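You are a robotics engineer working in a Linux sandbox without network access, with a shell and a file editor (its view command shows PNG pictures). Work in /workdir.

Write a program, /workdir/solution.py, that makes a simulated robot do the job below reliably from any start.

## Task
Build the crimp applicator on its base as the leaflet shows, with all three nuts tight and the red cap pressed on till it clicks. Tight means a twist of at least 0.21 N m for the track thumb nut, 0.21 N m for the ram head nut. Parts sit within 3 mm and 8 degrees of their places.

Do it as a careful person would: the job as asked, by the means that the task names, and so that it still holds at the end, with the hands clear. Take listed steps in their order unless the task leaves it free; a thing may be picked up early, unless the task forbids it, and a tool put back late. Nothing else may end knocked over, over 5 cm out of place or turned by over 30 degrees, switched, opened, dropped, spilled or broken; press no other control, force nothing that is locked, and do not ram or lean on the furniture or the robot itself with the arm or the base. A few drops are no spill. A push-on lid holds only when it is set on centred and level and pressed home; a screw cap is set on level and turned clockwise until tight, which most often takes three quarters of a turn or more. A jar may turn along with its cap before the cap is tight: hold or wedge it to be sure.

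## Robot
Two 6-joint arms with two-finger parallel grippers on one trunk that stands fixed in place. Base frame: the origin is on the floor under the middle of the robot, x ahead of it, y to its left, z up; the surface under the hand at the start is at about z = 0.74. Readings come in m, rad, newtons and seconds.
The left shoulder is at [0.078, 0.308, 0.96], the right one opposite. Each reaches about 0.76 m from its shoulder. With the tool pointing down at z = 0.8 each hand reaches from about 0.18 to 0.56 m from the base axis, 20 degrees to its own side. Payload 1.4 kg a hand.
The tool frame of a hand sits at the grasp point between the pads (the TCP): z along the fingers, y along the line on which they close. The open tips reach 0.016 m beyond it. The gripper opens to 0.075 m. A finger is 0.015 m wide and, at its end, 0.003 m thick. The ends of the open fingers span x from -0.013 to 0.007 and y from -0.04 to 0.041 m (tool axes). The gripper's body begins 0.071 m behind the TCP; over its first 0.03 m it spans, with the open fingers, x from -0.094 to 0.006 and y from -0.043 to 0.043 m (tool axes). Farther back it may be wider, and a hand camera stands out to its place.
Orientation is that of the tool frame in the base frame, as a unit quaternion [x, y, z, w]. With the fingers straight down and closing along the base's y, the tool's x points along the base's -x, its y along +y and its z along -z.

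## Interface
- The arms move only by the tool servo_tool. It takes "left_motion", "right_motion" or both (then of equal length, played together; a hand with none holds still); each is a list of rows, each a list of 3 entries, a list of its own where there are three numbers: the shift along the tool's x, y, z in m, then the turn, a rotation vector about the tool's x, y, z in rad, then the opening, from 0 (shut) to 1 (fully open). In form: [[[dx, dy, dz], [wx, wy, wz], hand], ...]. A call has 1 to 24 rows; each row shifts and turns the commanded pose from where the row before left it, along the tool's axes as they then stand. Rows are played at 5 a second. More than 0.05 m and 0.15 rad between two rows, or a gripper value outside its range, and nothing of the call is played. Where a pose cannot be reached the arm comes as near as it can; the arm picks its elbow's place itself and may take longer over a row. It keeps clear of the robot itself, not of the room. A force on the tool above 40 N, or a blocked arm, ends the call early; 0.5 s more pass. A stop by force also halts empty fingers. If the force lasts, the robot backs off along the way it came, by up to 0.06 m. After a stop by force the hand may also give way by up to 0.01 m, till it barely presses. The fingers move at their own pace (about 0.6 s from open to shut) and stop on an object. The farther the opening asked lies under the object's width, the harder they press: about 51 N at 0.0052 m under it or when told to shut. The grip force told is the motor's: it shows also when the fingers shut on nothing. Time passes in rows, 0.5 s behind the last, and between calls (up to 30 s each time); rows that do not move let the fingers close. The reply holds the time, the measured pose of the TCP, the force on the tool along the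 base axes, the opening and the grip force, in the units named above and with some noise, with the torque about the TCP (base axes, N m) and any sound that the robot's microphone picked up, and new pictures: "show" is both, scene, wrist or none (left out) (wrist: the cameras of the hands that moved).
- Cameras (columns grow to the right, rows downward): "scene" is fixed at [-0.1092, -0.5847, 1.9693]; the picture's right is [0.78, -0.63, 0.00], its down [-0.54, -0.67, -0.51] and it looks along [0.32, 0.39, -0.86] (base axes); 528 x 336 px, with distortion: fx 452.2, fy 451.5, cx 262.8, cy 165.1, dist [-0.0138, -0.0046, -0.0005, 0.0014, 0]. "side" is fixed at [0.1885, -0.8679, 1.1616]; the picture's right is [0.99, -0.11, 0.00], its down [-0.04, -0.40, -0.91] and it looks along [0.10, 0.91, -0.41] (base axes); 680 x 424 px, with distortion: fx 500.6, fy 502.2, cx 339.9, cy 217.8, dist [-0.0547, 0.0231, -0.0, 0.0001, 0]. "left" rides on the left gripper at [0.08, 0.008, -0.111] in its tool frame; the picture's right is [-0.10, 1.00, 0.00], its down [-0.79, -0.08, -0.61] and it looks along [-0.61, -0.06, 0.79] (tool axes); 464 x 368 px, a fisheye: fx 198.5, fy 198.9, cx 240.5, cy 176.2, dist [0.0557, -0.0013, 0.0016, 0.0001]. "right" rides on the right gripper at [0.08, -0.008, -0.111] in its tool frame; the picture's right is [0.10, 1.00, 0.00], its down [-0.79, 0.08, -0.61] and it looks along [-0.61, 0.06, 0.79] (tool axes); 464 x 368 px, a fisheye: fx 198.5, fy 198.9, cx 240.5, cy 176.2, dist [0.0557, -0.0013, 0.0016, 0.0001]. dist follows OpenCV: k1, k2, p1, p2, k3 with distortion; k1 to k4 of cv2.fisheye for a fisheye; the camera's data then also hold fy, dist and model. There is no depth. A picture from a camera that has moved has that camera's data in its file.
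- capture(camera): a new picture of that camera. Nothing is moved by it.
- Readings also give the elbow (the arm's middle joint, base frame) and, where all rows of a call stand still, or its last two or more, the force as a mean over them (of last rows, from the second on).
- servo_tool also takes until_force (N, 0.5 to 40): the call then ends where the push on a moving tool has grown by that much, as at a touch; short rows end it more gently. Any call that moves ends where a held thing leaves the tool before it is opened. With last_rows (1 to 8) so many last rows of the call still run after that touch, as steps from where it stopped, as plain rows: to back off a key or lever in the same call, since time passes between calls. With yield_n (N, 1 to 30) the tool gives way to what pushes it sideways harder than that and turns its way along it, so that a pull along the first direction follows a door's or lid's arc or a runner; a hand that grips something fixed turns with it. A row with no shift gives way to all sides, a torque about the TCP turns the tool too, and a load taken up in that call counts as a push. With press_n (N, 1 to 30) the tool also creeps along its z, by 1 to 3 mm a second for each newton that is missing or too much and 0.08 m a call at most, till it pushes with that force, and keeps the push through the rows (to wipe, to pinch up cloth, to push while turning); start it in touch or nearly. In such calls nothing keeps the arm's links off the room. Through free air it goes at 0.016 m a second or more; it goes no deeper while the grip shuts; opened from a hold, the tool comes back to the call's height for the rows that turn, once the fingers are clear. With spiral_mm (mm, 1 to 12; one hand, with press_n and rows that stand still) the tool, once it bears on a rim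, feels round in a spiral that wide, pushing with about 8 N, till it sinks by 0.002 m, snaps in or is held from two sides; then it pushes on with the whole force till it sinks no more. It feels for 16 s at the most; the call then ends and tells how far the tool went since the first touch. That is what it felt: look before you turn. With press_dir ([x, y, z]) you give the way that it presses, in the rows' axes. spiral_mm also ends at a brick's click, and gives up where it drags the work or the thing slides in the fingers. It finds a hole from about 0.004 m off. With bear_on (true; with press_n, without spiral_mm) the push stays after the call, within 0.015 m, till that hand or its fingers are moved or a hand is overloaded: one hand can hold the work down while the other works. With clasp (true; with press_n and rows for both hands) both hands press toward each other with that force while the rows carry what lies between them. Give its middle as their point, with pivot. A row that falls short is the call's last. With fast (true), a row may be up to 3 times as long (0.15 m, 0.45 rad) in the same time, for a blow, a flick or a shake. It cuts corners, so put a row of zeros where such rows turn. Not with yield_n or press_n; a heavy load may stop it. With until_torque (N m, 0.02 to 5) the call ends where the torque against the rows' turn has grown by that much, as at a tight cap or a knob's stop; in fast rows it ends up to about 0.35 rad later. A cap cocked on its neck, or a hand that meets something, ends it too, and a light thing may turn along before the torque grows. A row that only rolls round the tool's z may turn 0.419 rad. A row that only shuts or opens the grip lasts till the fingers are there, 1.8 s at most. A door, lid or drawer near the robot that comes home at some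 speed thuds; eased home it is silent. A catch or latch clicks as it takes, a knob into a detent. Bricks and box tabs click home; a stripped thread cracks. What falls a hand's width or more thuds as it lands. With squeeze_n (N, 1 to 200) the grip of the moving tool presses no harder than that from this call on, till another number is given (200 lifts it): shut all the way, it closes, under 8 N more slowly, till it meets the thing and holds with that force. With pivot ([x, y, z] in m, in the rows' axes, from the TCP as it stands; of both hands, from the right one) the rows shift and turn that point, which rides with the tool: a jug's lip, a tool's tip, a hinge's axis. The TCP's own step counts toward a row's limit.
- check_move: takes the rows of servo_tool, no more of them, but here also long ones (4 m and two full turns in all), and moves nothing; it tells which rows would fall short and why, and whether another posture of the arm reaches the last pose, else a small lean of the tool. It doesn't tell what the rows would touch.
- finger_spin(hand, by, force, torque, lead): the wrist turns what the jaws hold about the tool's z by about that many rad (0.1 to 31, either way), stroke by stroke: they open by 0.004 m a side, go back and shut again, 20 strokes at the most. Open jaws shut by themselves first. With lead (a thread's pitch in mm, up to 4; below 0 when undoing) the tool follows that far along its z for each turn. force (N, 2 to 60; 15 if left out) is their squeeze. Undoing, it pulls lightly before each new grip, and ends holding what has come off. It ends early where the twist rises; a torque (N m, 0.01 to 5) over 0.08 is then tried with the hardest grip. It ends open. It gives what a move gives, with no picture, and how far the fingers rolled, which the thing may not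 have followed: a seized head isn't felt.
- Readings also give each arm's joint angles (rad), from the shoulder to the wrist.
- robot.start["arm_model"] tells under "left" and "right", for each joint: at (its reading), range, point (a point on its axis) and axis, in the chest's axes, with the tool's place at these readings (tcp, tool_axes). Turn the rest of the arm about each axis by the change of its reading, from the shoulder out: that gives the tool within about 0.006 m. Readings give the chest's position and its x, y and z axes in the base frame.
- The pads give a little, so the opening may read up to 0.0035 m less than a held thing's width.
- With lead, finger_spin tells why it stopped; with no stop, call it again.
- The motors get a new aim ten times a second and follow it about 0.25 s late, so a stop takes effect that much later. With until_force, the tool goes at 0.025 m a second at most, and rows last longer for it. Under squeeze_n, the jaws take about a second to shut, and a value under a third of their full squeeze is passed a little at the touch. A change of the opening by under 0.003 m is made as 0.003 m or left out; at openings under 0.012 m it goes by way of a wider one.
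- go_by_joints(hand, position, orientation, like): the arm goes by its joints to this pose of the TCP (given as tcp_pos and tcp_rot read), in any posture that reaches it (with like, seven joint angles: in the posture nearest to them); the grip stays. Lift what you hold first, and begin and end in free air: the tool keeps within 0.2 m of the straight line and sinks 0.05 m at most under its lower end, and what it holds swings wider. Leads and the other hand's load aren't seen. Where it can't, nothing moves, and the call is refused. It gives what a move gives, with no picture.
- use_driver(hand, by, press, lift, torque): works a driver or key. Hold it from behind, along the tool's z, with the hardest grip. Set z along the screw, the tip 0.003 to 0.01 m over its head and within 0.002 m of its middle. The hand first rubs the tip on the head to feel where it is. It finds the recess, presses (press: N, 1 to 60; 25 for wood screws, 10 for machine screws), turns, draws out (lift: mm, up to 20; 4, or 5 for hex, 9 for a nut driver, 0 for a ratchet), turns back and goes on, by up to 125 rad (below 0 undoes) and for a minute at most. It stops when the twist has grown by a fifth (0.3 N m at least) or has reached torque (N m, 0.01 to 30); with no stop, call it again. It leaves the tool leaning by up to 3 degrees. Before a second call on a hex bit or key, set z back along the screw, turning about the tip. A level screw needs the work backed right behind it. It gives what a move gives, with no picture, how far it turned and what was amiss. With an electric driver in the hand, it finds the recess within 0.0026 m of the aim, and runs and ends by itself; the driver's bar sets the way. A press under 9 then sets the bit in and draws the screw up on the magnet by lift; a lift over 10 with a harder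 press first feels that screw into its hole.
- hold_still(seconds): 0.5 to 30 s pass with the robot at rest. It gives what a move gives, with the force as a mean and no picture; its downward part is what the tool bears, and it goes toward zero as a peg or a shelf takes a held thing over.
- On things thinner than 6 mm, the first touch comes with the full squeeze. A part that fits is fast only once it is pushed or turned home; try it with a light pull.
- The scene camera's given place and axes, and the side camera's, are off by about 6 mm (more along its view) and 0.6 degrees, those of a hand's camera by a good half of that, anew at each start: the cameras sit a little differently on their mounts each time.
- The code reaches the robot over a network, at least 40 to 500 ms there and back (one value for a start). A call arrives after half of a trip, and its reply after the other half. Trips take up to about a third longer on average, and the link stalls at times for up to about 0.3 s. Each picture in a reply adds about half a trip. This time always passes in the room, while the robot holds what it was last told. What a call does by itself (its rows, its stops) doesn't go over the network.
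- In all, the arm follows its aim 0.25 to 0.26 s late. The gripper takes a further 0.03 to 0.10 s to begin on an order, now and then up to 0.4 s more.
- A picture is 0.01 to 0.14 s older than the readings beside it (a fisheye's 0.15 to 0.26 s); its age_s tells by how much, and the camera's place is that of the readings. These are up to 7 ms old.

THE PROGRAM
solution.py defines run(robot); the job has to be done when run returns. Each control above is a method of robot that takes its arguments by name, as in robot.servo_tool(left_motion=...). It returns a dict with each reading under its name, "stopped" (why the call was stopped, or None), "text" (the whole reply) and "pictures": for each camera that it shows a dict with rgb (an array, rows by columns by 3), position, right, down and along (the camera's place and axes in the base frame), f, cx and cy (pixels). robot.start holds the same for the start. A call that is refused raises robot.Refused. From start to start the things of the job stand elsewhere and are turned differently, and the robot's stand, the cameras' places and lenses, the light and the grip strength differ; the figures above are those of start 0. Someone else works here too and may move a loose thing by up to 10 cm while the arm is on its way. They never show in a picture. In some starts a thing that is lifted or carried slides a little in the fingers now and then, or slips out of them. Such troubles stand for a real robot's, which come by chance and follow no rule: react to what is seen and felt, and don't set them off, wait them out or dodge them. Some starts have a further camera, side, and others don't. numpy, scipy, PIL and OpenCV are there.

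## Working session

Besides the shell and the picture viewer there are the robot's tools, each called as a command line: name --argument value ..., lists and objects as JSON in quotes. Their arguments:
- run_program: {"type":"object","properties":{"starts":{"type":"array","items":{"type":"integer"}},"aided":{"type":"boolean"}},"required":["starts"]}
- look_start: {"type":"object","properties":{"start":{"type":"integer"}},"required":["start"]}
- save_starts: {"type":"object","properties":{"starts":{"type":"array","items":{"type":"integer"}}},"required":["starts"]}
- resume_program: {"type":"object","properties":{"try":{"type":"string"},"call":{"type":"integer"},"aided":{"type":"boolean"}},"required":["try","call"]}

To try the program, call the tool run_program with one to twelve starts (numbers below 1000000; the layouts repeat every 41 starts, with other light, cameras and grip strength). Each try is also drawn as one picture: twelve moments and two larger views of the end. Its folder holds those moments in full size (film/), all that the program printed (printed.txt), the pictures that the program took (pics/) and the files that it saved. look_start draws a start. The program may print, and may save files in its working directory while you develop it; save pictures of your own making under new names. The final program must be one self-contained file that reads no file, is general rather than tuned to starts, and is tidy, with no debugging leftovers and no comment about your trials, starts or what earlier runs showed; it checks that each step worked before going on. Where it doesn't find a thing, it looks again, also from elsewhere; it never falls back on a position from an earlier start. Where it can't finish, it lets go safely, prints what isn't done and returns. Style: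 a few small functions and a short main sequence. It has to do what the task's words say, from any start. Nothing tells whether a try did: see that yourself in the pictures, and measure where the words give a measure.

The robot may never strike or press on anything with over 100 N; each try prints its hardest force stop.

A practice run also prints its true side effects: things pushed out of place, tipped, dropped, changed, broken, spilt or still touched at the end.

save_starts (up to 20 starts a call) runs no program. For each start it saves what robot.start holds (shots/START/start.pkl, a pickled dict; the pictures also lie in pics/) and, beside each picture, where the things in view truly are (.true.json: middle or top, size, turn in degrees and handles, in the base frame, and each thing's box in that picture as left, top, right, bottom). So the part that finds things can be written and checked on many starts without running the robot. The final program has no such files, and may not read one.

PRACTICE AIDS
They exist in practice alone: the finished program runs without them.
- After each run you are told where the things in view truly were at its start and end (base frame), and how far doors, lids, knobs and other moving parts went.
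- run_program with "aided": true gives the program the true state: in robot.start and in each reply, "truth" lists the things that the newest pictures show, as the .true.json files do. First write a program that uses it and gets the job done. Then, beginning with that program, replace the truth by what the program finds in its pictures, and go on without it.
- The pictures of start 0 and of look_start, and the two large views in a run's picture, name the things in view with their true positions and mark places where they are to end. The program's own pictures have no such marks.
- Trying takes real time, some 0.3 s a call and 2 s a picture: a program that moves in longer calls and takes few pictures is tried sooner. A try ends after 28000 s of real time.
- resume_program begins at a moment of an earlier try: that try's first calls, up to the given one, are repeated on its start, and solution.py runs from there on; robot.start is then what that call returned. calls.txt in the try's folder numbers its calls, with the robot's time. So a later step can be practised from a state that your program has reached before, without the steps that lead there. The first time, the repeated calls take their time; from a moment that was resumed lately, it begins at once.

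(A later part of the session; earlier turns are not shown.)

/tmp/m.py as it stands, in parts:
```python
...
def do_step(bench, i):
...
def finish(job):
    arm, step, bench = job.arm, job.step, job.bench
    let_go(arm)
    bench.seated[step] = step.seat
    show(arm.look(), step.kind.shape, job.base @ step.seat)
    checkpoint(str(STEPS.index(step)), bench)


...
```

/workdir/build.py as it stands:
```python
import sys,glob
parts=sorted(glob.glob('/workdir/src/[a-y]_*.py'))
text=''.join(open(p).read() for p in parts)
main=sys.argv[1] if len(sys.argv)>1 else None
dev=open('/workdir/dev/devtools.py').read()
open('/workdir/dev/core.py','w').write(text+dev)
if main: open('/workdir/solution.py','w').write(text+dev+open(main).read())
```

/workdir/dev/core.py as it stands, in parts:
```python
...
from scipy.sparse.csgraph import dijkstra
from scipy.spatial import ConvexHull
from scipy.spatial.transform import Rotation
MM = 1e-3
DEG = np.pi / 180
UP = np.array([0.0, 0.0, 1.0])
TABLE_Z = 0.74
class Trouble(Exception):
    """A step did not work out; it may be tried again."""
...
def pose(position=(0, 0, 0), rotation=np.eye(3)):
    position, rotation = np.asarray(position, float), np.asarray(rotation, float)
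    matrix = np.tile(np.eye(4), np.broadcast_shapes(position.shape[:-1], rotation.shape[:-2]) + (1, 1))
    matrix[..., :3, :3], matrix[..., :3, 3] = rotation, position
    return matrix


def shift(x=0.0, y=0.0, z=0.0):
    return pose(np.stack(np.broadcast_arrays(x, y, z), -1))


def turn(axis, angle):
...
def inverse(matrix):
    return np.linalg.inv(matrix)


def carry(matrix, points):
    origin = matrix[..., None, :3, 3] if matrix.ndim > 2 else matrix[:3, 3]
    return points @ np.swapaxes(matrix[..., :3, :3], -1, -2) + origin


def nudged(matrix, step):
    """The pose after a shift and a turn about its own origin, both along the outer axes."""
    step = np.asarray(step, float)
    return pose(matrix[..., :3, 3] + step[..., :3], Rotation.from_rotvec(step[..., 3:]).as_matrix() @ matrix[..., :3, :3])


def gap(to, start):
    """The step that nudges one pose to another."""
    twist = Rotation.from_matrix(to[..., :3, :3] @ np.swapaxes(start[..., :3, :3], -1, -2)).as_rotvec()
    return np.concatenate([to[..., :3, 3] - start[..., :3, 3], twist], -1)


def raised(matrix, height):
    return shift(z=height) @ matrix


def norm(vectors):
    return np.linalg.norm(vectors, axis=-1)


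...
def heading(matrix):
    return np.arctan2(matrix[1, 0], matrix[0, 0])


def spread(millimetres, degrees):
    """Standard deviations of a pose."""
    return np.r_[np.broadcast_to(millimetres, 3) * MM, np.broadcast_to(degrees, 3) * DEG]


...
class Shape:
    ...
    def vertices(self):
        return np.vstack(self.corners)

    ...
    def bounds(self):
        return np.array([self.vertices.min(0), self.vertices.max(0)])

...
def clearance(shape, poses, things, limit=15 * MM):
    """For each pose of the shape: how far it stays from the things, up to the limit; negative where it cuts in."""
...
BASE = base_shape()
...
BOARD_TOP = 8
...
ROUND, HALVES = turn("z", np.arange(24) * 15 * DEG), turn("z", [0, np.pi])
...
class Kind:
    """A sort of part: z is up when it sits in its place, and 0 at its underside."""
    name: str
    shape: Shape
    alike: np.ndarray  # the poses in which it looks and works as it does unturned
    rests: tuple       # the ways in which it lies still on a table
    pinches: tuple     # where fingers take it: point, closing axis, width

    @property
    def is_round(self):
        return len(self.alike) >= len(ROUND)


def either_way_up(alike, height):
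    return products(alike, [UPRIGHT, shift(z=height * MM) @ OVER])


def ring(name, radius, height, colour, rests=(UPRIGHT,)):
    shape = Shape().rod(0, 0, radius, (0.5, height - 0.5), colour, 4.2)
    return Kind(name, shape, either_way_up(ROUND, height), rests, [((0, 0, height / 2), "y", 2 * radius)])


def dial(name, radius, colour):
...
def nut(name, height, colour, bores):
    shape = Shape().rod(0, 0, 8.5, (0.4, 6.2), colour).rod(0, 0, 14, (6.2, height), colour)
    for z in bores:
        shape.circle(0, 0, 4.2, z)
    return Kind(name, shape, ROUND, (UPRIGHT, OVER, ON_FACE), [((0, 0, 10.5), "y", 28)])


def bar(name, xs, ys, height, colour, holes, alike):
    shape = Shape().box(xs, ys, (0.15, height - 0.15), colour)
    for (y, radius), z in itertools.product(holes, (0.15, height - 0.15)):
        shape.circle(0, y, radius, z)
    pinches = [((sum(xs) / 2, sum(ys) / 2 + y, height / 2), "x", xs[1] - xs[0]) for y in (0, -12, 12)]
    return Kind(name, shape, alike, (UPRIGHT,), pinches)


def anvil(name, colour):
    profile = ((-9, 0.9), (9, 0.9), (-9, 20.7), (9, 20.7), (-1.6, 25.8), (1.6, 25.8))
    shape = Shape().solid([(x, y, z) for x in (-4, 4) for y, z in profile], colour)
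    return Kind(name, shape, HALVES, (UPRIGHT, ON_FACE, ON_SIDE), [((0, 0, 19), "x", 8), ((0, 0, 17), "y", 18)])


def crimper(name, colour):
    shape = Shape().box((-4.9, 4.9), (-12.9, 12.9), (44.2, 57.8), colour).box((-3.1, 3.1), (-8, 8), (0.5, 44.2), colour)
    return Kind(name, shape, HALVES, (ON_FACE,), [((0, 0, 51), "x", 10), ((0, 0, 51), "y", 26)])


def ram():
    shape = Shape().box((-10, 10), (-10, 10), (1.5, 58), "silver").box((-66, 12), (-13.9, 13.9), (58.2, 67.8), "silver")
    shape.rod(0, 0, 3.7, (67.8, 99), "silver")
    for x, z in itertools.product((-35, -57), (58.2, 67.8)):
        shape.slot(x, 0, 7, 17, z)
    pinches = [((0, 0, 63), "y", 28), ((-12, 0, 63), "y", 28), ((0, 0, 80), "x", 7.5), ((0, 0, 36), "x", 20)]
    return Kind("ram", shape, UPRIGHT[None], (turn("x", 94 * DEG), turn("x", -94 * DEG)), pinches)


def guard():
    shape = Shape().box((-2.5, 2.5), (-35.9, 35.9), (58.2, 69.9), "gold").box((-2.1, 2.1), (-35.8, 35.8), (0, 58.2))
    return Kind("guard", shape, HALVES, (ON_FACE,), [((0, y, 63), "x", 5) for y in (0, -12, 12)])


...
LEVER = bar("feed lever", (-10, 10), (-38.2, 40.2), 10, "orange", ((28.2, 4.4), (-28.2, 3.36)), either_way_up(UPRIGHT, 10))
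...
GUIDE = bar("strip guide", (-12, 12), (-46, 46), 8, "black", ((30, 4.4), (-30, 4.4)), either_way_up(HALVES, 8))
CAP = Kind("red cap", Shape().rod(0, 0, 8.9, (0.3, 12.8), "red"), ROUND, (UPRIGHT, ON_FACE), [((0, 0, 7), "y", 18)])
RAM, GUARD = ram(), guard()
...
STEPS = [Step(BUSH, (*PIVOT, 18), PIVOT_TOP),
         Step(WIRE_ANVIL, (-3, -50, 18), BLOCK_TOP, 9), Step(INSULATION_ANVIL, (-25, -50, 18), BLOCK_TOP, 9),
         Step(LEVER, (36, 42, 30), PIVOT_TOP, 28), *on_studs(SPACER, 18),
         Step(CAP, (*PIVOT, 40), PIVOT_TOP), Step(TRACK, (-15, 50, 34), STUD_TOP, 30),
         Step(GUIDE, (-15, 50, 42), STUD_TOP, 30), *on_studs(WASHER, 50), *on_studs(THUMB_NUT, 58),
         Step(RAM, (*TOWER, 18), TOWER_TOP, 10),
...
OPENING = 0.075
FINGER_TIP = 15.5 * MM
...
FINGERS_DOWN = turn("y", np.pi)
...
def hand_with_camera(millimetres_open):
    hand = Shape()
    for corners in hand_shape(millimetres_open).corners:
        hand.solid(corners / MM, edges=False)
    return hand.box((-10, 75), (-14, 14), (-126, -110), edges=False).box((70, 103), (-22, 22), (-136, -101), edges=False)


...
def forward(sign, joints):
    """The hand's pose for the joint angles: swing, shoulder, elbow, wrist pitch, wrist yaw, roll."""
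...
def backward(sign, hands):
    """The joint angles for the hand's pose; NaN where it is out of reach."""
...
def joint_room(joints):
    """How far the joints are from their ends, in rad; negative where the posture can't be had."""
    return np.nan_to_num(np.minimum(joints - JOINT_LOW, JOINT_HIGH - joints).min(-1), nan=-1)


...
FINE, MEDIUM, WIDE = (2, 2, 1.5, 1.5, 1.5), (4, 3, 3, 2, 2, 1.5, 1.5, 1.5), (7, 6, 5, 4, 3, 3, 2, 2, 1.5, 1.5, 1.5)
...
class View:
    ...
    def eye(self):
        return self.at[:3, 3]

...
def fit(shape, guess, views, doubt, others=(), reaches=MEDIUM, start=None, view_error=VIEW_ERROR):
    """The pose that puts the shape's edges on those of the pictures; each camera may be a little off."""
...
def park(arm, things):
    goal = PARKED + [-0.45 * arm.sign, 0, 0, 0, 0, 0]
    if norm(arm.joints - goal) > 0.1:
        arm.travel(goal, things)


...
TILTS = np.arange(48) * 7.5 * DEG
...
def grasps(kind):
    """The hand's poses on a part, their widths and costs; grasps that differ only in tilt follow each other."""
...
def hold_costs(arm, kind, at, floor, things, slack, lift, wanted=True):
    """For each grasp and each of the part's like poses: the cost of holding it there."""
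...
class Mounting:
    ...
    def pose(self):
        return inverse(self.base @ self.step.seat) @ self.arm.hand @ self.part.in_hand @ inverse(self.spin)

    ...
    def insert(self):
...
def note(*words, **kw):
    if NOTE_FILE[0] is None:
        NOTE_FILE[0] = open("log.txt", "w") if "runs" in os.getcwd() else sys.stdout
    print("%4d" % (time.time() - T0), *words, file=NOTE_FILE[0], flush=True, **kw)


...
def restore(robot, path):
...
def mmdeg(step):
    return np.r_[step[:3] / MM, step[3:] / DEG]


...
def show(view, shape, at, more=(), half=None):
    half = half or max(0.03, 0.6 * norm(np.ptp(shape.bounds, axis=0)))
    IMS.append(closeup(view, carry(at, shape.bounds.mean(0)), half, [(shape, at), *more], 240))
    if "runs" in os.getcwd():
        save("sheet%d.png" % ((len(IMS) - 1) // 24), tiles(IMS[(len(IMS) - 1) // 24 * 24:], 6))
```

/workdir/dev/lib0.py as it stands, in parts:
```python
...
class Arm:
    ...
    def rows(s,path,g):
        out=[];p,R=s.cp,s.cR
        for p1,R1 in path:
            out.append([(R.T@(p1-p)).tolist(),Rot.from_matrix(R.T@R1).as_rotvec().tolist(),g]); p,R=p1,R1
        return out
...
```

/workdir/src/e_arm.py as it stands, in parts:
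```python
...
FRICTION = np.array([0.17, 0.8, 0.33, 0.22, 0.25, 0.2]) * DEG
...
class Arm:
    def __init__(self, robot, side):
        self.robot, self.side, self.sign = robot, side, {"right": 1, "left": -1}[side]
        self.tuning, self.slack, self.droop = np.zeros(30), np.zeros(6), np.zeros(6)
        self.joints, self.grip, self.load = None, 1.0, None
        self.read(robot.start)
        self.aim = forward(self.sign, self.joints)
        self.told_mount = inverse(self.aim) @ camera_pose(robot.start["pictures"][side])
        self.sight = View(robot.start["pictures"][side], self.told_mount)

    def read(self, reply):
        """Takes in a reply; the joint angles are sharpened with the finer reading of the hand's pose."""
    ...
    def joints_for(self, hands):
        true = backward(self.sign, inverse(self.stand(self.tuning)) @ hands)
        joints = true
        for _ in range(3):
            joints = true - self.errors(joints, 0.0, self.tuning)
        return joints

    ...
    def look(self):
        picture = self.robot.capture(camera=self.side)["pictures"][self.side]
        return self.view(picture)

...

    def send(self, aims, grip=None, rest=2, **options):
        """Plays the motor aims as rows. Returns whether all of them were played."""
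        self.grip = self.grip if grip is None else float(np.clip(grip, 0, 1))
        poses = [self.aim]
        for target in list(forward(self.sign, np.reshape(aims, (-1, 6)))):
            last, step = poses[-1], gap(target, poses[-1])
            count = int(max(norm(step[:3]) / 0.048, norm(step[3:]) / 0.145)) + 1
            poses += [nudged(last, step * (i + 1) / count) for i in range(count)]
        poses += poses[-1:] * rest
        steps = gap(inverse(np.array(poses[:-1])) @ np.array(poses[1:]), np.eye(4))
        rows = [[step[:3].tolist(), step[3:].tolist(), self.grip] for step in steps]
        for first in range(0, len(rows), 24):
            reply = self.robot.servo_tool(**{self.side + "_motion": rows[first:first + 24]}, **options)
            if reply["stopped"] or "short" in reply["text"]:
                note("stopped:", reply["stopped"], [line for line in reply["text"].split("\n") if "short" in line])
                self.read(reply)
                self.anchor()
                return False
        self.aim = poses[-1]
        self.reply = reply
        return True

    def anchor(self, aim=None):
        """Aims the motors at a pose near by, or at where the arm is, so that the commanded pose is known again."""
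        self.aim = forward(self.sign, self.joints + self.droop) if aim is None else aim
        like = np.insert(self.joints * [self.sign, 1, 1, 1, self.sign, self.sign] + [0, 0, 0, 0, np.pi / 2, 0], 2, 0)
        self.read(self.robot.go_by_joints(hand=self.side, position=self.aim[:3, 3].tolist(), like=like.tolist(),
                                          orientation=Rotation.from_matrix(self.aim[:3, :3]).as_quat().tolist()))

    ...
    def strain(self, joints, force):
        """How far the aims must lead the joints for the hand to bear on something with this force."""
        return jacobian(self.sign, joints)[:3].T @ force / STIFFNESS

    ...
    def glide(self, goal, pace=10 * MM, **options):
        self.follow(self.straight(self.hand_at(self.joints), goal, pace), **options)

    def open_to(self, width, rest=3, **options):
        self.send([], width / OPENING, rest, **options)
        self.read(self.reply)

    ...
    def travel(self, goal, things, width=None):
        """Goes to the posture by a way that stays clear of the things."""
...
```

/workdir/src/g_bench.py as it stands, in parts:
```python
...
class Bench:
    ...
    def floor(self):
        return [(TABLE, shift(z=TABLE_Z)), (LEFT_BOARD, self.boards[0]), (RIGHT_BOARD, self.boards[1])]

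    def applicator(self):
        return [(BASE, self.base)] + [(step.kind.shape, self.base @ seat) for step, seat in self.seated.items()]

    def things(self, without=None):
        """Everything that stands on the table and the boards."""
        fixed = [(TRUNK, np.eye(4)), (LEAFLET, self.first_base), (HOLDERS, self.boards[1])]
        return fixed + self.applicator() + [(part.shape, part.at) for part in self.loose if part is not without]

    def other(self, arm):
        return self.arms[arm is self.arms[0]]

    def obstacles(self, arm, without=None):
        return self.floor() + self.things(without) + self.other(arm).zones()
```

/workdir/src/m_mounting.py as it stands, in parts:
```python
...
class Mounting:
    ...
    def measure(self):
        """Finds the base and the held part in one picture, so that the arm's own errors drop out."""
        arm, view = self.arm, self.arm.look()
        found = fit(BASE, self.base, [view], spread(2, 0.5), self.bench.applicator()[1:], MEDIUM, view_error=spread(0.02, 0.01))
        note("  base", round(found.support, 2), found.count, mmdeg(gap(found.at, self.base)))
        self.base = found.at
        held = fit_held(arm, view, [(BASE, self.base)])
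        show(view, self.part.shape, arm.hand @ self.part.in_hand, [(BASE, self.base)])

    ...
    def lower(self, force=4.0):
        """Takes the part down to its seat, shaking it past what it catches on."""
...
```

```bash
cd /workdir; cat runs/029_start37/log.txt
```

```text
   1 thumb nut left cost 0.5501650383877766 pinch 0 depth 2 tilt 0.0
  13   fit 0.5834952643053943 177 [-6.78 -2.8   0.91  0.21 -0.03 -0.08]
  15   shut [ 0.09 -0.02 -1.31 -0.1   0.07 -0.01] width 25.7 28.0 56.1
  16   part 0.54 58 [-0.7   0.12 -0.18  0.06  0.38 -0.  ]
  20   base 0.5 273 [ 0.79  0.7  -0.24  0.04 -0.1   0.33]
  20   part 0.52 60 [-0.07  0.02 -0.04  0.05 -0.25 -0.  ]
  22   peck aim [0. 0. 0.] got [-0.61 -0.5  -0.18] h -4.5 F [ 0.2 -0.9  4.4]
  22 -20.0 205.0
  23    2 None False 601.9 [ -0.24  -0.27 -19.66] h -4.3 F [-0.3 -0.8  2.3] T 0.07 w 26.3 24.6 
  26    13 None False 606.3 [  -1.16   -1.05 -155.3 ] h -1.2 F [ 1.5 -0.6  0.5] T 0.05 w 26.8 22.0 
  31    10 None False 609.6 [ -0.86  -0.33 -19.26] h -2.6 F [ 2.4 -2.5  2.1] T 0.04 w 26.0 21.3 
  33    13 None False 613.6 [  -1.06   -0.23 -155.01] h -2.7 F [-1.9  2.2 -0.6] T 0.03 w 26.8 21.7 
  37    10 None False 616.5 [ -0.66  -0.22 -19.43] h -4.1 F [ 3.5 -2.   1. ] T 0.03 w 26.0 21.7 
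  40    13 None False 620.9 [  -1.21   -0.66 -155.28] h -3.9 F [0.5 0.  0.2] T -0.01 w 26.8 21.2 
  45    10 None False 624.2 [ -1.2   -0.31 -19.72] h -5.9 F [-0.9  1.4  2.3] T 0.04 w 26.0 21.8 
  47    13 None False 628.6 [  -1.03   -0.14 -155.26] h -4.9 F [-0.4 -0.2  0.3] T -0.01 w 26.8 21.0 
  51    10 None False 631.8 [ -1.17  -0.95 -19.58] h -6.2 F [ 2.2 -1.5  1.5] T 0.08 w 26.0 21.8 
  54    13 None False 636.2 [  -1.17   -0.53 -155.2 ] h -6.1 F [-0.8  0.3  0.3] T 0.02 w 26.8 21.3 
  58    10 None False 639.0 [ -1.    -0.34 -19.76] h -7.6 F [ 2.6 -2.2  1.2] T 0.06 w 26.0 22.1 
  60    13 None False 643.4 [  -1.09   -2.39 -155.36] h -5.6 F [2.  0.7 0.2] T -0.02 w 26.8 20.9 
  65    10 None False 647.1 [  0.32  -0.11 -19.58] h -7.4 F [ 1.3 -2.4  2. ] T 0.03 w 26.3 21.9 
  67    13 None False 651.1 [  -0.92   -0.26 -155.28] h -8.0 F [-1.9  1.  -0.7] T 0.03 w 26.8 21.6 
  70    10 None False 653.9 [ -0.98  -0.72 -19.77] h -9.4 F [ 0.9 -0.9  2.1] T 0.04 w 26.0 20.8 
  73    13 None False 658.3 [  -1.16   -1.56 -155.53] h -8.5 F [ 0.3  0.1 -0.2] T -0.04 w 26.8 21.9 
  78    10 None False 661.6 [ -0.85  -0.24 -19.56] h -9.9 F [ 3.5 -2.4  0.8] T 0.06 w 26.0 21.8 
  81    13 None False 665.8 [  -1.17   -1.26 -155.43] h -8.7 F [ 4.2 -1.6  0. ] T -0.01 w 26.8 22.0 
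  87    10 None False 669.6 [ -0.94  -0.03 -19.77] h -10.7 F [ 1.8 -1.6  1.3] T 0.0 w 26.0 22.3 
  91    13 None False 674.1 [  -1.31   -1.44 -155.43] h -10.3 F [-2.   1.1 -0.4] T -0.01 w 26.8 21.0 
  96    10 stopped in row 10 (left hand): the torque grew by the amount asked; the commanded pose is now the measured one False 677.9 [-1.29 -1.11 -6.88] h -11.6 F [-1.2  1.5 -0.2] T -0.1 w 26.0 21.1 
  98 squeeze 25 torque 0.2
 100    10 None False 682.6 [  1.99   0.76 143.41] h -8.1 F [ 0.2 -0.3  0.6] T -0.03 w 26.5 20.6 
 102    22 stopped in row 5 (left hand): the torque grew by the amount asked; the commanded pose is now the measured one False 684.4 [  3.17  -0.01 132.94] h -8.5 F [1.6 0.1 1.7] T -0.06 w 26.0 22.4 
 103 squeeze 25 torque 0.3
 105    4 None False 687.9 [  0.55   0.38 143.22] h -6.4 F [-3.1  0.6 -0.1] T -0.06 w 26.8 21.2 
 112    22 stopped in row 19 (left hand): the torque grew by the amount asked; the commanded pose is now the measured one False 693.7 [ 2.42 -2.02 88.88] h -7.7 F [ 0.2 -0.6  0.5] T 0.04 w 26.0 21.7 
 114 squeeze 40 torque 0.3
 116    6 None False 697.6 [  1.49   0.5  143.33] h -9.0 F [ 0.6 -0.8  1.8] T -0.03 w 26.8 34.0 
 120    22 stopped in row 8 (left hand): the torque grew by the amount asked; the commanded pose is now the measured one False 700.6 [  3.5   -0.57 124.28] h -8.9 F [ 1.6 -0.6  0. ] T 0.01 w 25.7 31.9 
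 121 squeeze 40 torque 0.4
 123    4 None False 704.4 [  1.61   0.5  143.03] h -8.8 F [ 2.3 -0.8 -0.2] T 0.0 w 26.8 34.1 
 130    22 stopped in row 10 (left hand): the torque grew by the amount asked; the commanded pose is now the measured one False 708.6 [  3.06  -1.01 118.65] h -9.3 F [ 0.1  0.1 -0.6] T 0.05 w 26.0 32.8 
 131 squeeze 200 torque 0.4
 133    5 None False 711.9 [  1.86   0.58 142.96] h -9.5 F [ 2.8 -1.3  0.6] T -0.01 w 26.8 55.6 
 135    22 stopped in row 3 (left hand): the torque grew by the amount asked; the commanded pose is now the measured one False 713.3 [  1.64  -0.24 141.47] h -9.4 F [ 1.8 -0.4  1.4] T -0.07 w 26.8 56.2 
 136 squeeze 200 torque 0.5
 138    4 None False 716.3 [  1.21   0.5  143.15] h -9.6 F [ 2.7 -1.4 -0.2] T -0.04 w 26.8 56.0 
 144    22 stopped in row 11 (left hand): the torque grew by the amount asked; the commanded pose is now the measured one False 720.2 [  3.15  -0.93 116.71] h -9.9 F [-0.6 -0.4  0.4] T 0.05 w 25.5 56.4 
 145 squeeze 200 torque 0.7
 148    5 None False 723.4 [  1.36   0.51 142.93] h -8.5 F [ 2.6 -1.4  0.4] T 0.02 w 26.5 56.0 
 158    22 stopped in row 22 (left hand): the held thing left the tool; the commanded pose is now the measured one False 731.0 [ 14.76 -14.74  75.21] h -9.3 F [0.6 0.  0.5] T 0.04 w 0.0 42.8 
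 159 squeeze 200 torque 1.0
 161    6 None False 734.7 [  1.38   0.57 143.12] h -9.3 F [ 2.1 -2.   0.6] T 0.05 w 25.7 56.4 
 170    22 None False 741.1 [ 1.06 -2.1  75.06] h -10.0 F [-4.   2.3 -0.9] T 0.1 w 26.0 56.0 
 170 squeeze 200 torque 1.5
 172    6 None False 743.3 [  0.7    0.15 143.13] h -10.5 F [ 1.9 -1.3  0. ] T -0.04 w 25.7 56.1 
 180    22 None False 749.9 [ 1.72 -2.22 75.31] h -10.7 F [ 2.5 -1.3  0.9] T 0.0 w 26.0 55.7 
```

```bash
cd /workdir; python - <<'E'
p='/workdir/src/e_arm.py'
s=open(p).read()
i=s.index('    def send(self'); j=s.index('    def anchor(')
s=s[:i]+'''    def send(self, aims, grip=None, rest=2, **options):
        """Plays the motor aims as rows, with one grip for all or one for each. Returns whether all were played."""
        targets = list(forward(self.sign, np.reshape(aims, (-1, 6))))
        grips = np.clip(np.broadcast_to(self.grip if grip is None else grip, max(len(targets), 1)), 0, 1).tolist()
        limits = np.array([0.048, 0.145]) * (3 if options.get("fast") else 1)
        last, rows, self.grip = self.aim, [], grips[-1]
        for target, opening in zip(targets, grips):
            start, way = last, gap(target, last)
            count = int((norm(way.reshape(2, 3)) / limits).max()) + 1
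            for i in range(count):
                following = nudged(start, way * (i + 1) / count)
                last, step = following, gap(inverse(last) @ following, np.eye(4)).round(7)
                rows.append([step[:3].tolist(), step[3:].tolist(), opening])
        rows += [[[0, 0, 0], [0, 0, 0], self.grip]] * rest
        for first in range(0, len(rows), 24):
            reply = self.robot.servo_tool(**{self.side + "_motion": rows[first:first + 24]}, **options)
            if reply["stopped"] or "short" in reply["text"]:
                note("stopped:", reply["stopped"], [line for line in reply["text"].split("\\n") if "short" in line])
                self.read(reply)
                self.anchor()
                self.stop = reply["stopped"] or ""
                return False
        self.aim, self.reply = last, reply
        return True

'''+s[j:]
s=s.replace("self.joints, self.grip, self.load = None, 1.0, None","self.joints, self.grip, self.load, self.stop = None, 1.0, None, \"\"")
open(p,'w').write(s)
E
cat > src/n_screwing.py <<'E'


# ---------------------------------------------------------------- screwing a nut down

TIGHT = 0.36
STROKE_SLACK = 12 * MM


def widest_stroke(bench, step):
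    """The arm, the grasp and the two ends of the widest turn that the hand can give the seated nut."""
    kind, at, things = step.kind, bench.base @ step.seat, bench.things(step)
    own, best = grasps(kind)[2], (np.inf,)
    for arm in bench.arms:
        costs = hold_costs(arm, kind, at, bench.floor(), things, STROKE_SLACK, 20 * MM, np.arange(len(own)) // len(TILTS) == 1)
        for grasp in np.flatnonzero(np.isfinite(costs).any(1)):
            for first, count in itertools.product(range(len(ROUND)), range(2, 18)):
                cost = 40 / (count - 1) + costs[grasp, (first + np.arange(count)) % len(ROUND)].max() / 3
                if cost < best[0]:
                    best = cost, arm, grasps(kind)[0][grasp], first * 15 * DEG, (first + count - 1) * 15 * DEG
    if len(best) == 1:
        raise Trouble(f"no hand can turn the {kind.name}")
    return best[1:]


def screw(bench, step):
    """Turns the nut down stroke by stroke till it twice withstands the twist for tight."""
    arm, hold, low, high = widest_stroke(bench, step)
    note("screw", arm.side, low / DEG, high / DEG, "tilt", np.arccos(-hold[2, 2]) / DEG)
    park(bench.other(arm), bench.obstacles(bench.other(arm)))
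    wide = grasps(step.kind)[1][0] + STROKE_SLACK
    arm.travel(arm.joints_for(bench.base @ step.seat @ turn("z", high) @ hold @ shift(z=-0.032)), bench.obstacles(arm), wide)
    view = arm.look()
    seat = bench.see_base(view) @ step.seat
    show(view, step.kind.shape, seat)

    def arc(start, end, pace, force=0.0):
        path = arm.joints_for(seat @ turn("z", np.linspace(start, end, int(abs(end - start) / pace) + 2)) @ hold)
        return path[1:] + arm.droop + FRICTION * np.sign(np.diff(path, axis=0)) + [arm.strain(q, -force * UP) for q in path[1:]]

    def angle():
        middle = (low + high) / 2
        return middle + heading(inverse(seat @ turn("z", middle)) @ arm.hand @ inverse(hold))

    arm.glide(seat @ turn("z", high) @ hold, pace=6 * MM)
    turned, stops, now = 0.0, 0, high
    while stops < 3 and turned < 10 * 2 * np.pi:
        back = arc(now, high, 0.4)
        arm.send([backward(arm.sign, arm.aim), *back, back[-1], back[-1]], [wide / OPENING] * (len(back) + 2) + [0], 0, fast=True)
        arm.read(arm.reply)
        width = arm.width
        if abs(arm.width - (wide - STROKE_SLACK)) > 4 * MM:
            raise Trouble(f"the {step.kind.name} is not between the fingers")
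        if stops:
            done = arm.send(arc(high, max(low, high - 1.2), 0.06, 2), rest=0, until_torque=TIGHT)
        else:
            done = arm.send(arc(high, low, 0.4, 2), rest=0, fast=True, until_torque=0.18)
        arm.read(arm.reply)
        now = angle()
        turned += high - now
        stops = stops + 1 if not done and "torque" in arm.stop else 0
        p = inverse(seat) @ arm.hand @ inverse(hold)
        note("   stroke %.0f total %.2f" % ((high - now) / DEG, turned / 2 / np.pi), stops, p[:3, 3] / MM, "w %.1f" % (width / MM), arm.force, arm.twist, arm.sounds)
    arm.open_to(wide)
    arm.glide(arm.hand @ shift(z=-0.032), pace=8 * MM, free=False)
    show(arm.look(), step.kind.shape, seat)
    if stops < 3:
        raise Trouble(f"the {step.kind.name} does not come tight")
E
python - <<'E'
p='/workdir/src/g_bench.py'
s=open(p).read()
s=s.replace('''    def applicator(self):
        return [(BASE, self.base)] + [(step.kind.shape, self.base @ seat) for step, seat in self.seated.items()]
''','''    def applicator(self, without=None):
        return [(BASE, self.base)] + [(step.kind.shape, self.base @ seat) for step, seat in self.seated.items() if step is not without]

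    def see_base(self, view):
        """The base's pose as this view has it."""
        found = fit(BASE, self.base, [view], spread(2, 0.5), self.applicator()[1:], MEDIUM, view_error=spread(0.02, 0.01))
        note("  base", round(found.support, 2), found.count, mmdeg(gap(found.at, self.base)))
        return found.at
''').replace("return fixed + self.applicator() +","return fixed + self.applicator(without) +")
open(p,'w').write(s)
p='/workdir/src/m_mounting.py'
s=open(p).read()
i=s.index('        found = fit(BASE, self.base'); j=s.index('        held = fit_held')
s=s[:i]+'        self.base = self.bench.see_base(view)\n'+s[j:]
open(p,'w').write(s)
E
cat > dev/x8.py <<'E'


def run(robot):
    bench = restore(robot, "/workdir/runs/026_start37/cp_10.pkl")
    for i in (1, 2, 13, 14, 15, 16, 17, 18, 19):
        try:
            job = do_step(bench, i)
            if i != 19:
                job.lower()
            finish(job)
            if i == 19:
                screw(bench, STEPS[i])
        except Trouble as e:
            note("TROUBLE", e)
            if any(a.load for a in bench.arms):
                break
E
cat dev/common4.py dev/x8.py > /tmp/m.py; python build.py /tmp/m.py; python -c "import solution"
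```

```text
(no output)
```

resume_program --try "026_start37" --call 282 --aided true

```text
start 37: the program ran to its end; ended at 636 s after 33 calls; force stops 0; side effects: ap ram is still touched; picture: runs/030_start37/film.png
truly, at the start (base frame, m): applicator base middle [0.485, 0.02, 0.778], turned -90.0 degrees; track spacer middle [0.335, 0.26, 0.756], turned -90.0 degrees; drag washer middle [0.397, 0.243, 0.752], turned 79.0 degrees; track spacer middle [0.291, 0.175, 0.752], turned -166.0 degrees; drag washer middle [0.359, 0.185, 0.752], turned -70.0 degrees; feed track middle [0.292, 0.355, 0.751], turned 90.0 degrees; strip guide middle [0.41, 0.355, 0.752], turned -90.0 degrees; pivot bush middle [0.532, 0.205, 0.754], turned 174.0 degrees; feed lever middle [0.504, 0.34, 0.753], turned 4.0 degrees; applicator ram middle [0.486, -0.175, 0.8], turned -90.0 degrees; wire anvil middle [0.321, -0.177, 0.761], turned -50.0 degrees; wire crimper middle [0.527, -0.265, 0.779], turned -90.0 degrees; insulation anvil middle [0.282, -0.282, 0.753], turned 137.0 degrees; insulation crimper middle [0.527, -0.335, 0.779], turned -90.0 degrees; wire dial middle [0.384, -0.122, 0.751], turned -105.0 degrees; insulation dial middle [0.408, -0.19, 0.753], turned 18.0 degrees
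truly, at the end (base frame, m): applicator base middle [0.485, 0.02, 0.778], turned -90.0 degrees; drag washer middle [0.469, 0.1, 0.794], turned 46.0 degrees; drag washer middle [0.47, 0.04, 0.794], turned 105.0 degrees; feed track middle [0.469, 0.06, 0.779], turned -90.0 degrees; strip guide middle [0.47, 0.07, 0.786], turned 90.0 degrees; pivot bush middle [0.521, 0.09, 0.764], turned 166.0 degrees; feed lever middle [0.521, 0.062, 0.775], turned -90.0 degrees; applicator ram middle [0.485, -0.176, 0.832], turned -90.0 degrees; wire anvil middle [0.321, -0.177, 0.761], turned -50.0 degrees; wire crimper middle [0.527, -0.265, 0.779], turned -90.0 degrees; insulation anvil middle [0.46, -0.03, 0.773], turned -90.0 degrees; insulation crimper middle [0.527, -0.335, 0.779], turned -90.0 degrees; wire dial middle [0.384, -0.122, 0.751], turned -105.0 degrees; insulation dial middle [0.408, -0.19, 0.753], turned 18.0 degrees; finger guard middle [0.397, -0.325, 0.785], turned -90.0 degrees; track thumb nut middle [0.46, 0.26, 0.755], turned -90.0 degrees
```

```bash
cd /workdir; cat runs/030_start37/log.txt
```

```text
   0 TROUBLE no direct plan
   0 insulation anvil right cost 2.7213067868755885 pinch 0 depth 1 tilt 0.0
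  12   fit 0.5347526647910723 154 [-0.65 -0.62  2.48  0.29 -0.12  0.51]
  14   shut [-1.36 -0.27 -1.25 -0.03  0.61 -0.1 ] width 7.3 8.0 56.2
  15   part 0.29 46 [-1.36 -0.   -0.24  0.16 -0.11 -0.01]
  21   base 0.45 409 [-0.13  0.98  1.6   0.47  0.16  0.09]
  21   part 0.46 46 [-0.15 -0.13 -0.13  0.05 -0.3  -0.09]
  23   peck aim [0. 0. 0.] got [-1.31 -0.64  0.2 ] h -10.3 F [-0.9  0.1  3.3]
  25   lower [-1.05 -0.26  0.2 ] h 0.9 F [-1.6 -1.   4.6] 
  29 CHECKPOINT 2 304
  30 ram right cost 1.5999359458408287 pinch 4 depth 2 tilt -22.5
  38   fit 0.5667755601337694 326 [ 1.66 -0.11  2.2  -0.17 -1.38 -0.08]
  41   shut [ 0.38 -2.15  0.73  0.11 -0.06 -0.07] width 7.3 7.5 56.2
  41   part 0.62 151 [-1.65 -0.26  0.09  0.34  0.36 -0.08]
  43 TROUBLE the right arm can't reach there
```

View /workdir/runs/030_start37/sheet0.png

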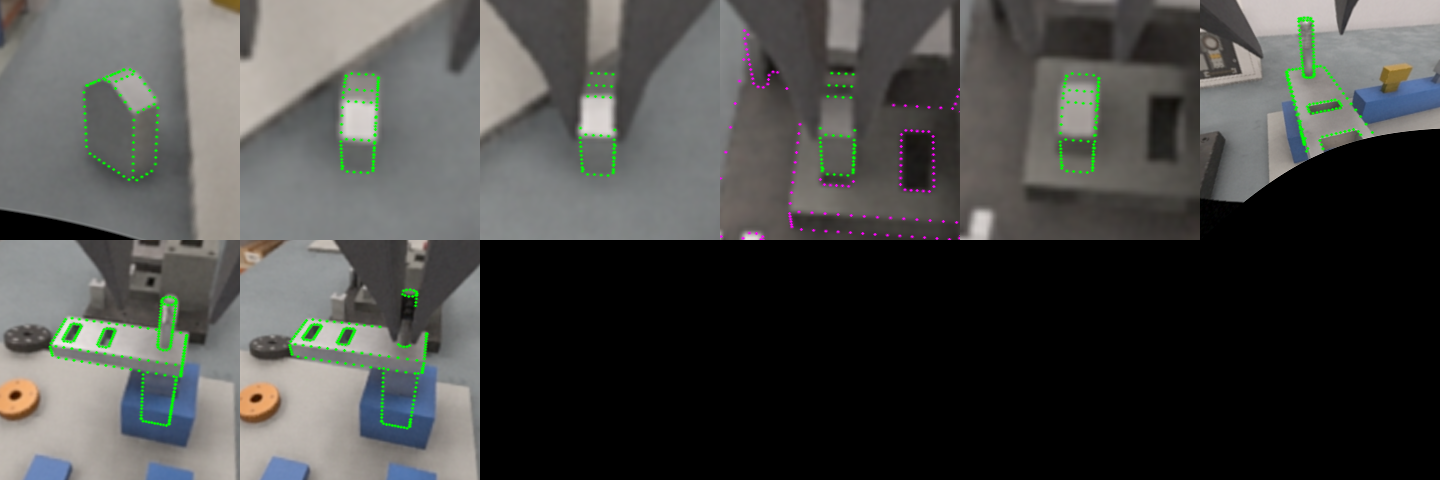

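```bash
cd /workdir; python - <<'E'
p='/workdir/src/b_models.py'
s=open(p).read()
s=s.replace('''    pinches: tuple     # where fingers take it: point, closing axis, width
''','''    pinches: tuple     # where fingers take it: point, closing axis, width, cost
    lift: float = 30   # how far it is raised to be clear of a holder
''')
s=s.replace('"y", 2 * radius)]','"y", 2 * radius, 0)]').replace('[((0, 0, 10.5), "y", 28)]','[((0, 0, 10.5), "y", 27.5, 0)]')
s=s.replace('"x", xs[1] - xs[0]) for y in (0, -12, 12)]','"x", xs[1] - xs[0], abs(y) / 30) for y in (0, -12, 12)]')
s=s.replace('[((0, 0, 19), "x", 8), ((0, 0, 17), "y", 18)]','[((0, 0, 19), "x", 8, 0), ((0, 0, 17), "y", 18, 0.3)]')
s=s.replace('[((0, 0, 51), "x", 10), ((0, 0, 51), "y", 26)])','[((0, 0, 51), "x", 10, 0), ((0, 0, 51), "y", 26, 0)], 52)')
s=s.replace('[((0, 0, 63), "y", 28), ((-12, 0, 63), "y", 28), ((0, 0, 80), "x", 7.5), ((0, 0, 36), "x", 20)]','[((-12, 0, 63), "y", 28, 0), ((-28, 0, 63), "y", 28, 0.5), ((0, 0, 80), "x", 7.5, 3), ((0, 0, 36), "x", 20, 1)]')
s=s.replace('turn("x", -94 * DEG)), pinches)','turn("x", -94 * DEG)), pinches, 55)')
s=s.replace('[((0, y, 63), "x", 5) for y in (0, -12, 12)])','[((0, y, 63), "x", 5, abs(y) / 30) for y in (0, -12, 12)], 35)')
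s=s.replace('[((0, 0, 7), "y", 18)]','[((0, 0, 7), "y", 18, 0)]')
s=s.replace('''        return len(self.alike) >= len(ROUND)
''','''        return len(self.alike) >= len(ROUND)

    def resting(self, spots, turns):
        """The part's poses when it is turned so and lies with its middle over the spots."""
        low = carry(turns, self.shape.vertices)[..., 2].min(-1)
        middle = carry(turns, self.shape.bounds.mean(0)[None])[..., 0, :]
        return pose(spots) @ shift(-middle[..., 0], -middle[..., 1], -low) @ turns

    def squared(self, at):
        """The same pose of a round part, with its y axis level."""
        return at @ turn("z", np.arctan2(-at[2, 1], -at[2, 0])) if self.is_round else at
''')
open(p,'w').write(s)
E
cat > src/i_planning.py <<'E'


# ---------------------------------------------------------------- choosing grasps, and where to set a part down between them

TILTS = np.arange(48) * 7.5 * DEG
DEPTHS, DEPTH_COSTS = np.array([1.5, 3.5, 6.0]) * MM, np.array([1.6, 0.5, 0.0])
BACK_OFF = np.array([0, 8, 18, 32]) * MM
TAKING_SLACK, LEAVING_SLACK = 10 * MM, 5 * MM
HOVER = 14
REGRASP_COST = 4.0


@lru_cache(None)
def grasps(kind):
    """The hand's poses on a part, their widths and costs; grasps that differ only in tilt follow each other."""
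    hands, widths, costs = [], [], []
    for point, axis, width, own in kind.pinches:
        sides = [0] if len(kind.alike) > 1 and kind is not LEVER else [0, np.pi]
        for side, (depth, cost) in itertools.product(sides, zip(DEPTHS, DEPTH_COSTS)):
            frame = pose(np.array(point) * MM) @ turn("z", side + {"x": np.pi / 2, "y": 0}[axis]) @ FINGERS_DOWN
            poses = frame @ turn("y", TILTS) @ shift(z=depth - FINGER_TIP)
            cuts = clearance(hand_with_camera(round(width) + 8), poses, [(kind.shape, np.eye(4))]) < 2.4 * MM
            hands.append(poses)
            widths.append(np.full(len(poses), width * MM))
            costs.append(np.where(cuts, np.inf, cost + own))
    return np.vstack(hands), np.concatenate(widths), np.concatenate(costs)


def posture_costs(arm, hands, lift):
    """How awkward it is for the arm to hold its hand like this, and higher by the lift; inf where it can't."""
    room = np.minimum(joint_room(arm.joints_for(hands)), joint_room(arm.joints_for(raised(hands, lift))) + 0.02)
    lean = np.arccos(np.clip(-hands[:, 2, 2], -1, 1))
    return np.where(room > 0.04, 0.1 / np.maximum(room, 0.04) + (lean / (35 * DEG)) ** 2, np.inf)


def squeeze_costs(hands, width, floor, things, lift):
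    """How cramped it is for the hand to come and go there; inf where it does not fit."""
    shape = hand_with_camera(round(width / MM))
    costs = np.where(clearance(shape, hands, floor[1:], 4 * MM) > 0.7 * MM, 0.0, np.inf)
    beside = np.full(len(hands), 9 * MM)
    for moved in [hands @ shift(z=-way) for way in BACK_OFF] + [raised(hands, lift * share) for share in (0.3, 1)]:
        some = np.flatnonzero(np.isfinite(costs) & (beside > -1.5 * MM))
        beside[some] = np.minimum(beside[some], clearance(shape, moved[some], things, 9 * MM))
    return np.where(beside > -1.5 * MM, costs + ((9 * MM - beside) / (4 * MM)) ** 2.5, np.inf)


def above(level, kind, at, slack):
    """For each grasp and each of the part's like poses: whether the hand points down and stays over the level."""
    holds, widths, own = grasps(kind)
    hands = at @ kind.alike @ holds[:, None]
    fine = np.isfinite(own)[:, None] & (hands[..., 2, 2] < -0.2)
    for width in np.unique(widths):
        some = fine & (widths == width)[:, None]
        heights = hands[some][:, 2, :3] @ hand_with_camera(round((width + slack) / MM)).vertices.T
        fine[some] = heights.min(1) + hands[some][:, 2, 3] > level + 0.7 * MM
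    return fine


class Station:
    """A pose of a part, and what it costs each arm to hold it there by each grasp in each of its like poses."""

    def __init__(self, bench, kind, at, things, slack, lift, fine=None):
        self.bench, self.kind, self.at, self.things, self.slack, self.lift = bench, kind, at, things, slack, lift
        self.rows = np.argwhere(above(TABLE_Z, kind, at, slack) if fine is None else fine)
        self.hands = at @ kind.alike[self.rows[:, 1]] @ grasps(kind)[0][self.rows[:, 0]]
        self.postures = np.array([posture_costs(arm, self.hands, lift) for arm in bench.arms])
        self.squeezes, self.checked = np.zeros(len(self.rows)), np.zeros(len(grasps(kind)[0]), bool)
        self.update()

    def update(self):
        self.costs = np.full((2, len(self.checked), len(self.kind.alike)), np.inf, np.float32)
        self.costs[:, self.rows[:, 0], self.rows[:, 1]] = self.postures + self.squeezes
        self.least = self.costs.min(2)

    def check(self, grasp):
        """Adds what the things round about cost to this grasp and its neighbours in tilt. Tells if that was news."""
        if self.checked[grasp]:
            return False
        family = np.arange(len(self.checked)) // 12 == grasp // 12
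        some = family[self.rows[:, 0]] & np.isfinite(self.postures).any(0)
        width = grasps(self.kind)[1][grasp] + self.slack
        self.squeezes[some] = squeeze_costs(self.hands[some], width, self.bench.floor(), self.things, self.lift)
        self.checked |= family
        self.update()
        return True

    def like(self, arm, grasp):
        return self.kind.alike[self.costs[arm, grasp].argmin()]


def free_spots(bench, part):
    """Level places with room round them: the best in the middle, on the left and on the right."""
    front = bench.first_base[0, 3] - 0.21
    spots = np.array([(x, y, TABLE_Z) for x in np.arange(front + 0.05, 0.5, 0.015) for y in np.arange(-0.42, 0.43, 0.015)])
    size = norm(np.ptp(part.shape.bounds, axis=0)) / 2
    level = np.ones(len(spots), bool)
    for board, at in bench.floor()[1:]:
        outside = (np.abs(carry(inverse(at), spots)[:, :2]) - board.bounds[1, :2]).max(1)
        spots[outside < 0, 2] += BOARD_TOP * MM
        level &= np.abs(outside) > size + 12 * MM
    probes = np.vstack([carry(at, shape.probes) for shape, at in bench.things(part)[1:]])
    room = cKDTree(probes[probes[:, 2] < TABLE_Z + 0.08, :2]).query(spots[:, :2])[0] - size
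    spots, room = spots[level & (room > 12 * MM)], room[level & (room > 12 * MM)]
    wishes = [(0.33, 0.0), (0.38, 0.23), (0.38, -0.23), (0.46, 0.33), (0.46, -0.33)]
    best = {(0.4 * norm(spots[:, :2] - wish) - np.minimum(room, 0.06)).argmin() for wish in wishes if len(spots)}
    return spots[sorted(best)]


def stopovers(bench, part):
    """The poses in which the part may be set down."""
    kind, things, stations = part.kind, bench.things(part), []
    for rest in kind.rests:
        level = abs(rest[2, 2]) > 0.9
        if kind.is_round and not level and len(kind.alike) > len(ROUND):
            continue
        yaws = ROUND[:1] if kind.is_round and level else ROUND[:12] if level and kind.alike is HALVES else ROUND
        fine = above(0, kind, kind.resting(np.zeros(3), rest), TAKING_SLACK)
        for spot, yaw in itertools.product(free_spots(bench, part), yaws):
            stations.append(Station(bench, kind, kind.resting(spot, yaw @ rest), things, TAKING_SLACK, 30 * MM, fine))
    return stations


@dataclass
class Move:
    """An arm takes a part by the hold and brings it to its seat with a spin, or else to a stopover."""
    arm: Arm
    hold: np.ndarray
    width: float
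    cost: float
    spin: np.ndarray
    stopover: np.ndarray = None


def cheapest_chain(stations, own):
    """The cheapest legs (from, to, arm, grasp) from the first station to the second, and their cost."""
    least = np.array([station.least for station in stations]).reshape(len(stations), -1)
    to_go, legs = np.full(len(stations), np.inf), {}
    to_go[1] = 0
    for _ in range(4 if len(stations) > 2 else 1):
        arrivals = least + to_go[:, None]
        arrivals[0], arrivals[2:] = np.inf, arrivals[2:] + REGRASP_COST
        totals = least + arrivals.min(0) + np.tile(own, 2)
        for start in np.flatnonzero(totals.min(1) < to_go - 1e-6):
            best = totals[start].argmin()
            legs[start], to_go[start] = (start, arrivals[:, best].argmin(), *divmod(best, len(own))), totals[start, best]
    chain = [legs[0]] if 0 in legs else []
    while chain and chain[-1][1] != 1:
        chain.append(legs[chain[-1][1]])
    return chain, to_go[0]


def plan(bench, part, step):
    """The first move of the best way to get the part to its place."""
    kind, things = part.kind, bench.things(part)
    holds, widths, own = grasps(kind)
    part.at = kind.squared(part.at)
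    travel = (step.entry + HOVER - step.place[2]) * MM
    stations = [Station(bench, kind, part.at, things, TAKING_SLACK, kind.lift * MM),
                Station(bench, kind, raised(bench.base @ step.seat, 2 * MM), things, LEAVING_SLACK, travel)]
    while True:
        chain, cost = cheapest_chain(stations, own)
        if any([stations[end].check(grasp) for *ends, _, grasp in chain for end in ends]):
            continue
        if len(stations) > 2 or cost < REGRASP_COST + 3 or not (more := stopovers(bench, part)):
            break
        stations += more
    if not chain:
        raise Trouble(f"no grasp takes the {kind.name} to its place")
    note("plan", kind.name, "%.1f" % cost, [(bench.arms[a].side, g // 144, g // 48 % 3, (g % 48 * 7.5 + 180) % 360 - 180, stations[e].at[:3, 3].round(2).tolist(), stations[e].at[2, :3].round(1).tolist()) for _, e, a, g in np.array(chain).tolist()])
    _, end, arm, grasp = chain[0]
    like = stations[0].like(arm, grasp)
    spin = stations[end].like(arm, grasp) @ inverse(like)
    return Move(bench.arms[arm], like @ holds[grasp], widths[grasp], cost, spin, None if end == 1 else stations[end].at @ spin)
E
sed -i 's/from scipy.spatial import ConvexHull/from scipy.spatial import ConvexHull, cKDTree/' src/a_geometry.py
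python build.py; cat > dev/t9.py <<'E'
import sys; sys.path.insert(0,'/workdir/dev')
from core import *
import core
class R: start={}; Refused=Exception
bench=restore(R,"/workdir/runs/016_start37/cp_start.pkl")
for step in STEPS:
    part=[p for p in bench.loose if p.kind is step.kind][0]
    t=time.time()
    try: plan(bench,part,step)
    except Trouble as e: print(e)
    print("     %.1f"%(time.time()-t))
    bench.loose.remove(part); bench.seated[step]=step.seat
E
python dev/t9.py
```

```text
   2 plan pivot bush 2.5 [('left', 0, 1, 0.0, [0.52, 0.07, 0.76], [0.0, 0.0, 1.0])]
     2.6
   3 plan wire anvil 12.3 [('right', 0, 2, 0.0, [0.34, 0.0, 0.74], [0.0, 0.0, 1.0]), ('left', 1, 0, -37.5, [0.48, -0.04, 0.76], [0.0, 0.0, 1.0])]
     0.8
   3 plan insulation anvil 2.8 [('right', 0, 1, 0.0, [0.45, -0.04, 0.76], [0.0, 0.0, 1.0])]
     0.5
   4 plan feed lever 2.6 [('left', 0, 0, 165.0, [0.52, 0.05, 0.77], [0.0, 0.0, 1.0])]
     0.5
   7 plan track spacer 1.2 [('left', 0, 1, 0.0, [0.47, 0.09, 0.76], [0.0, 0.0, 1.0])]
     3.1
   9 plan track spacer 2.5 [('right', 0, 1, 30.0, [0.47, 0.03, 0.76], [0.0, 0.0, 1.0])]
     2.5
  10 plan red cap 4.5 [('left', 0, 0, -30.0, [0.52, 0.07, 0.78], [0.0, 0.0, 1.0])]
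     0.6
  10 plan feed track 2.8 [('left', 1, 0, -7.5, [0.47, 0.06, 0.78], [0.0, 0.0, 1.0])]
     0.2
  12 plan strip guide 5.5 [('left', 0, 0, 0.0, [0.47, 0.06, 0.78], [0.0, 0.0, 1.0])]
     1.4
  15 plan drag washer 3.3 [('left', 0, 0, 0.0, [0.47, 0.09, 0.79], [0.0, 0.0, 1.0])]
     3.3
  19 plan drag washer 3.4 [('left', 0, 0, 0.0, [0.47, 0.03, 0.79], [0.0, 0.0, 1.0])]
     3.9
  20 plan thumb nut 0.6 [('left', 0, 2, 0.0, [0.47, 0.09, 0.8], [0.0, 0.0, 1.0])]
     0.8
  21 plan thumb nut 0.8 [('left', 0, 2, 0.0, [0.47, 0.03, 0.8], [0.0, 0.0, 1.0])]
     1.0
  21 plan ram 3.2 [('right', 2, 1, -22.5, [0.51, -0.05, 0.76], [0.0, 0.0, 1.0])]
     0.5
  22 plan wire crimper 2.9 [('right', 0, 1, -15.0, [0.48, -0.04, 0.78], [0.0, 0.0, 1.0])]
     0.4
  22 plan insulation crimper 2.6 [('right', 1, 1, -7.5, [0.45, -0.04, 0.78], [0.0, 0.0, 1.0])]
     0.4
  22 plan wire dial 0.7 [('right', 0, 2, -22.5, [0.51, -0.05, 0.83], [0.0, 0.0, 1.0])]
     0.3
  24 plan insulation dial 3.4 [('right', 0, 0, 15.0, [0.51, -0.05, 0.84], [0.0, 0.0, 1.0])]
     1.8
  25 plan guard 2.1 [('right', 0, 2, 0.0, [0.43, -0.04, 0.76], [0.0, 0.0, 1.0])]
     0.9
  25 plan head nut 1.3 [('right', 0, 2, 15.0, [0.51, -0.05, 0.85], [0.0, 0.0, 1.0])]
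     0.3
```

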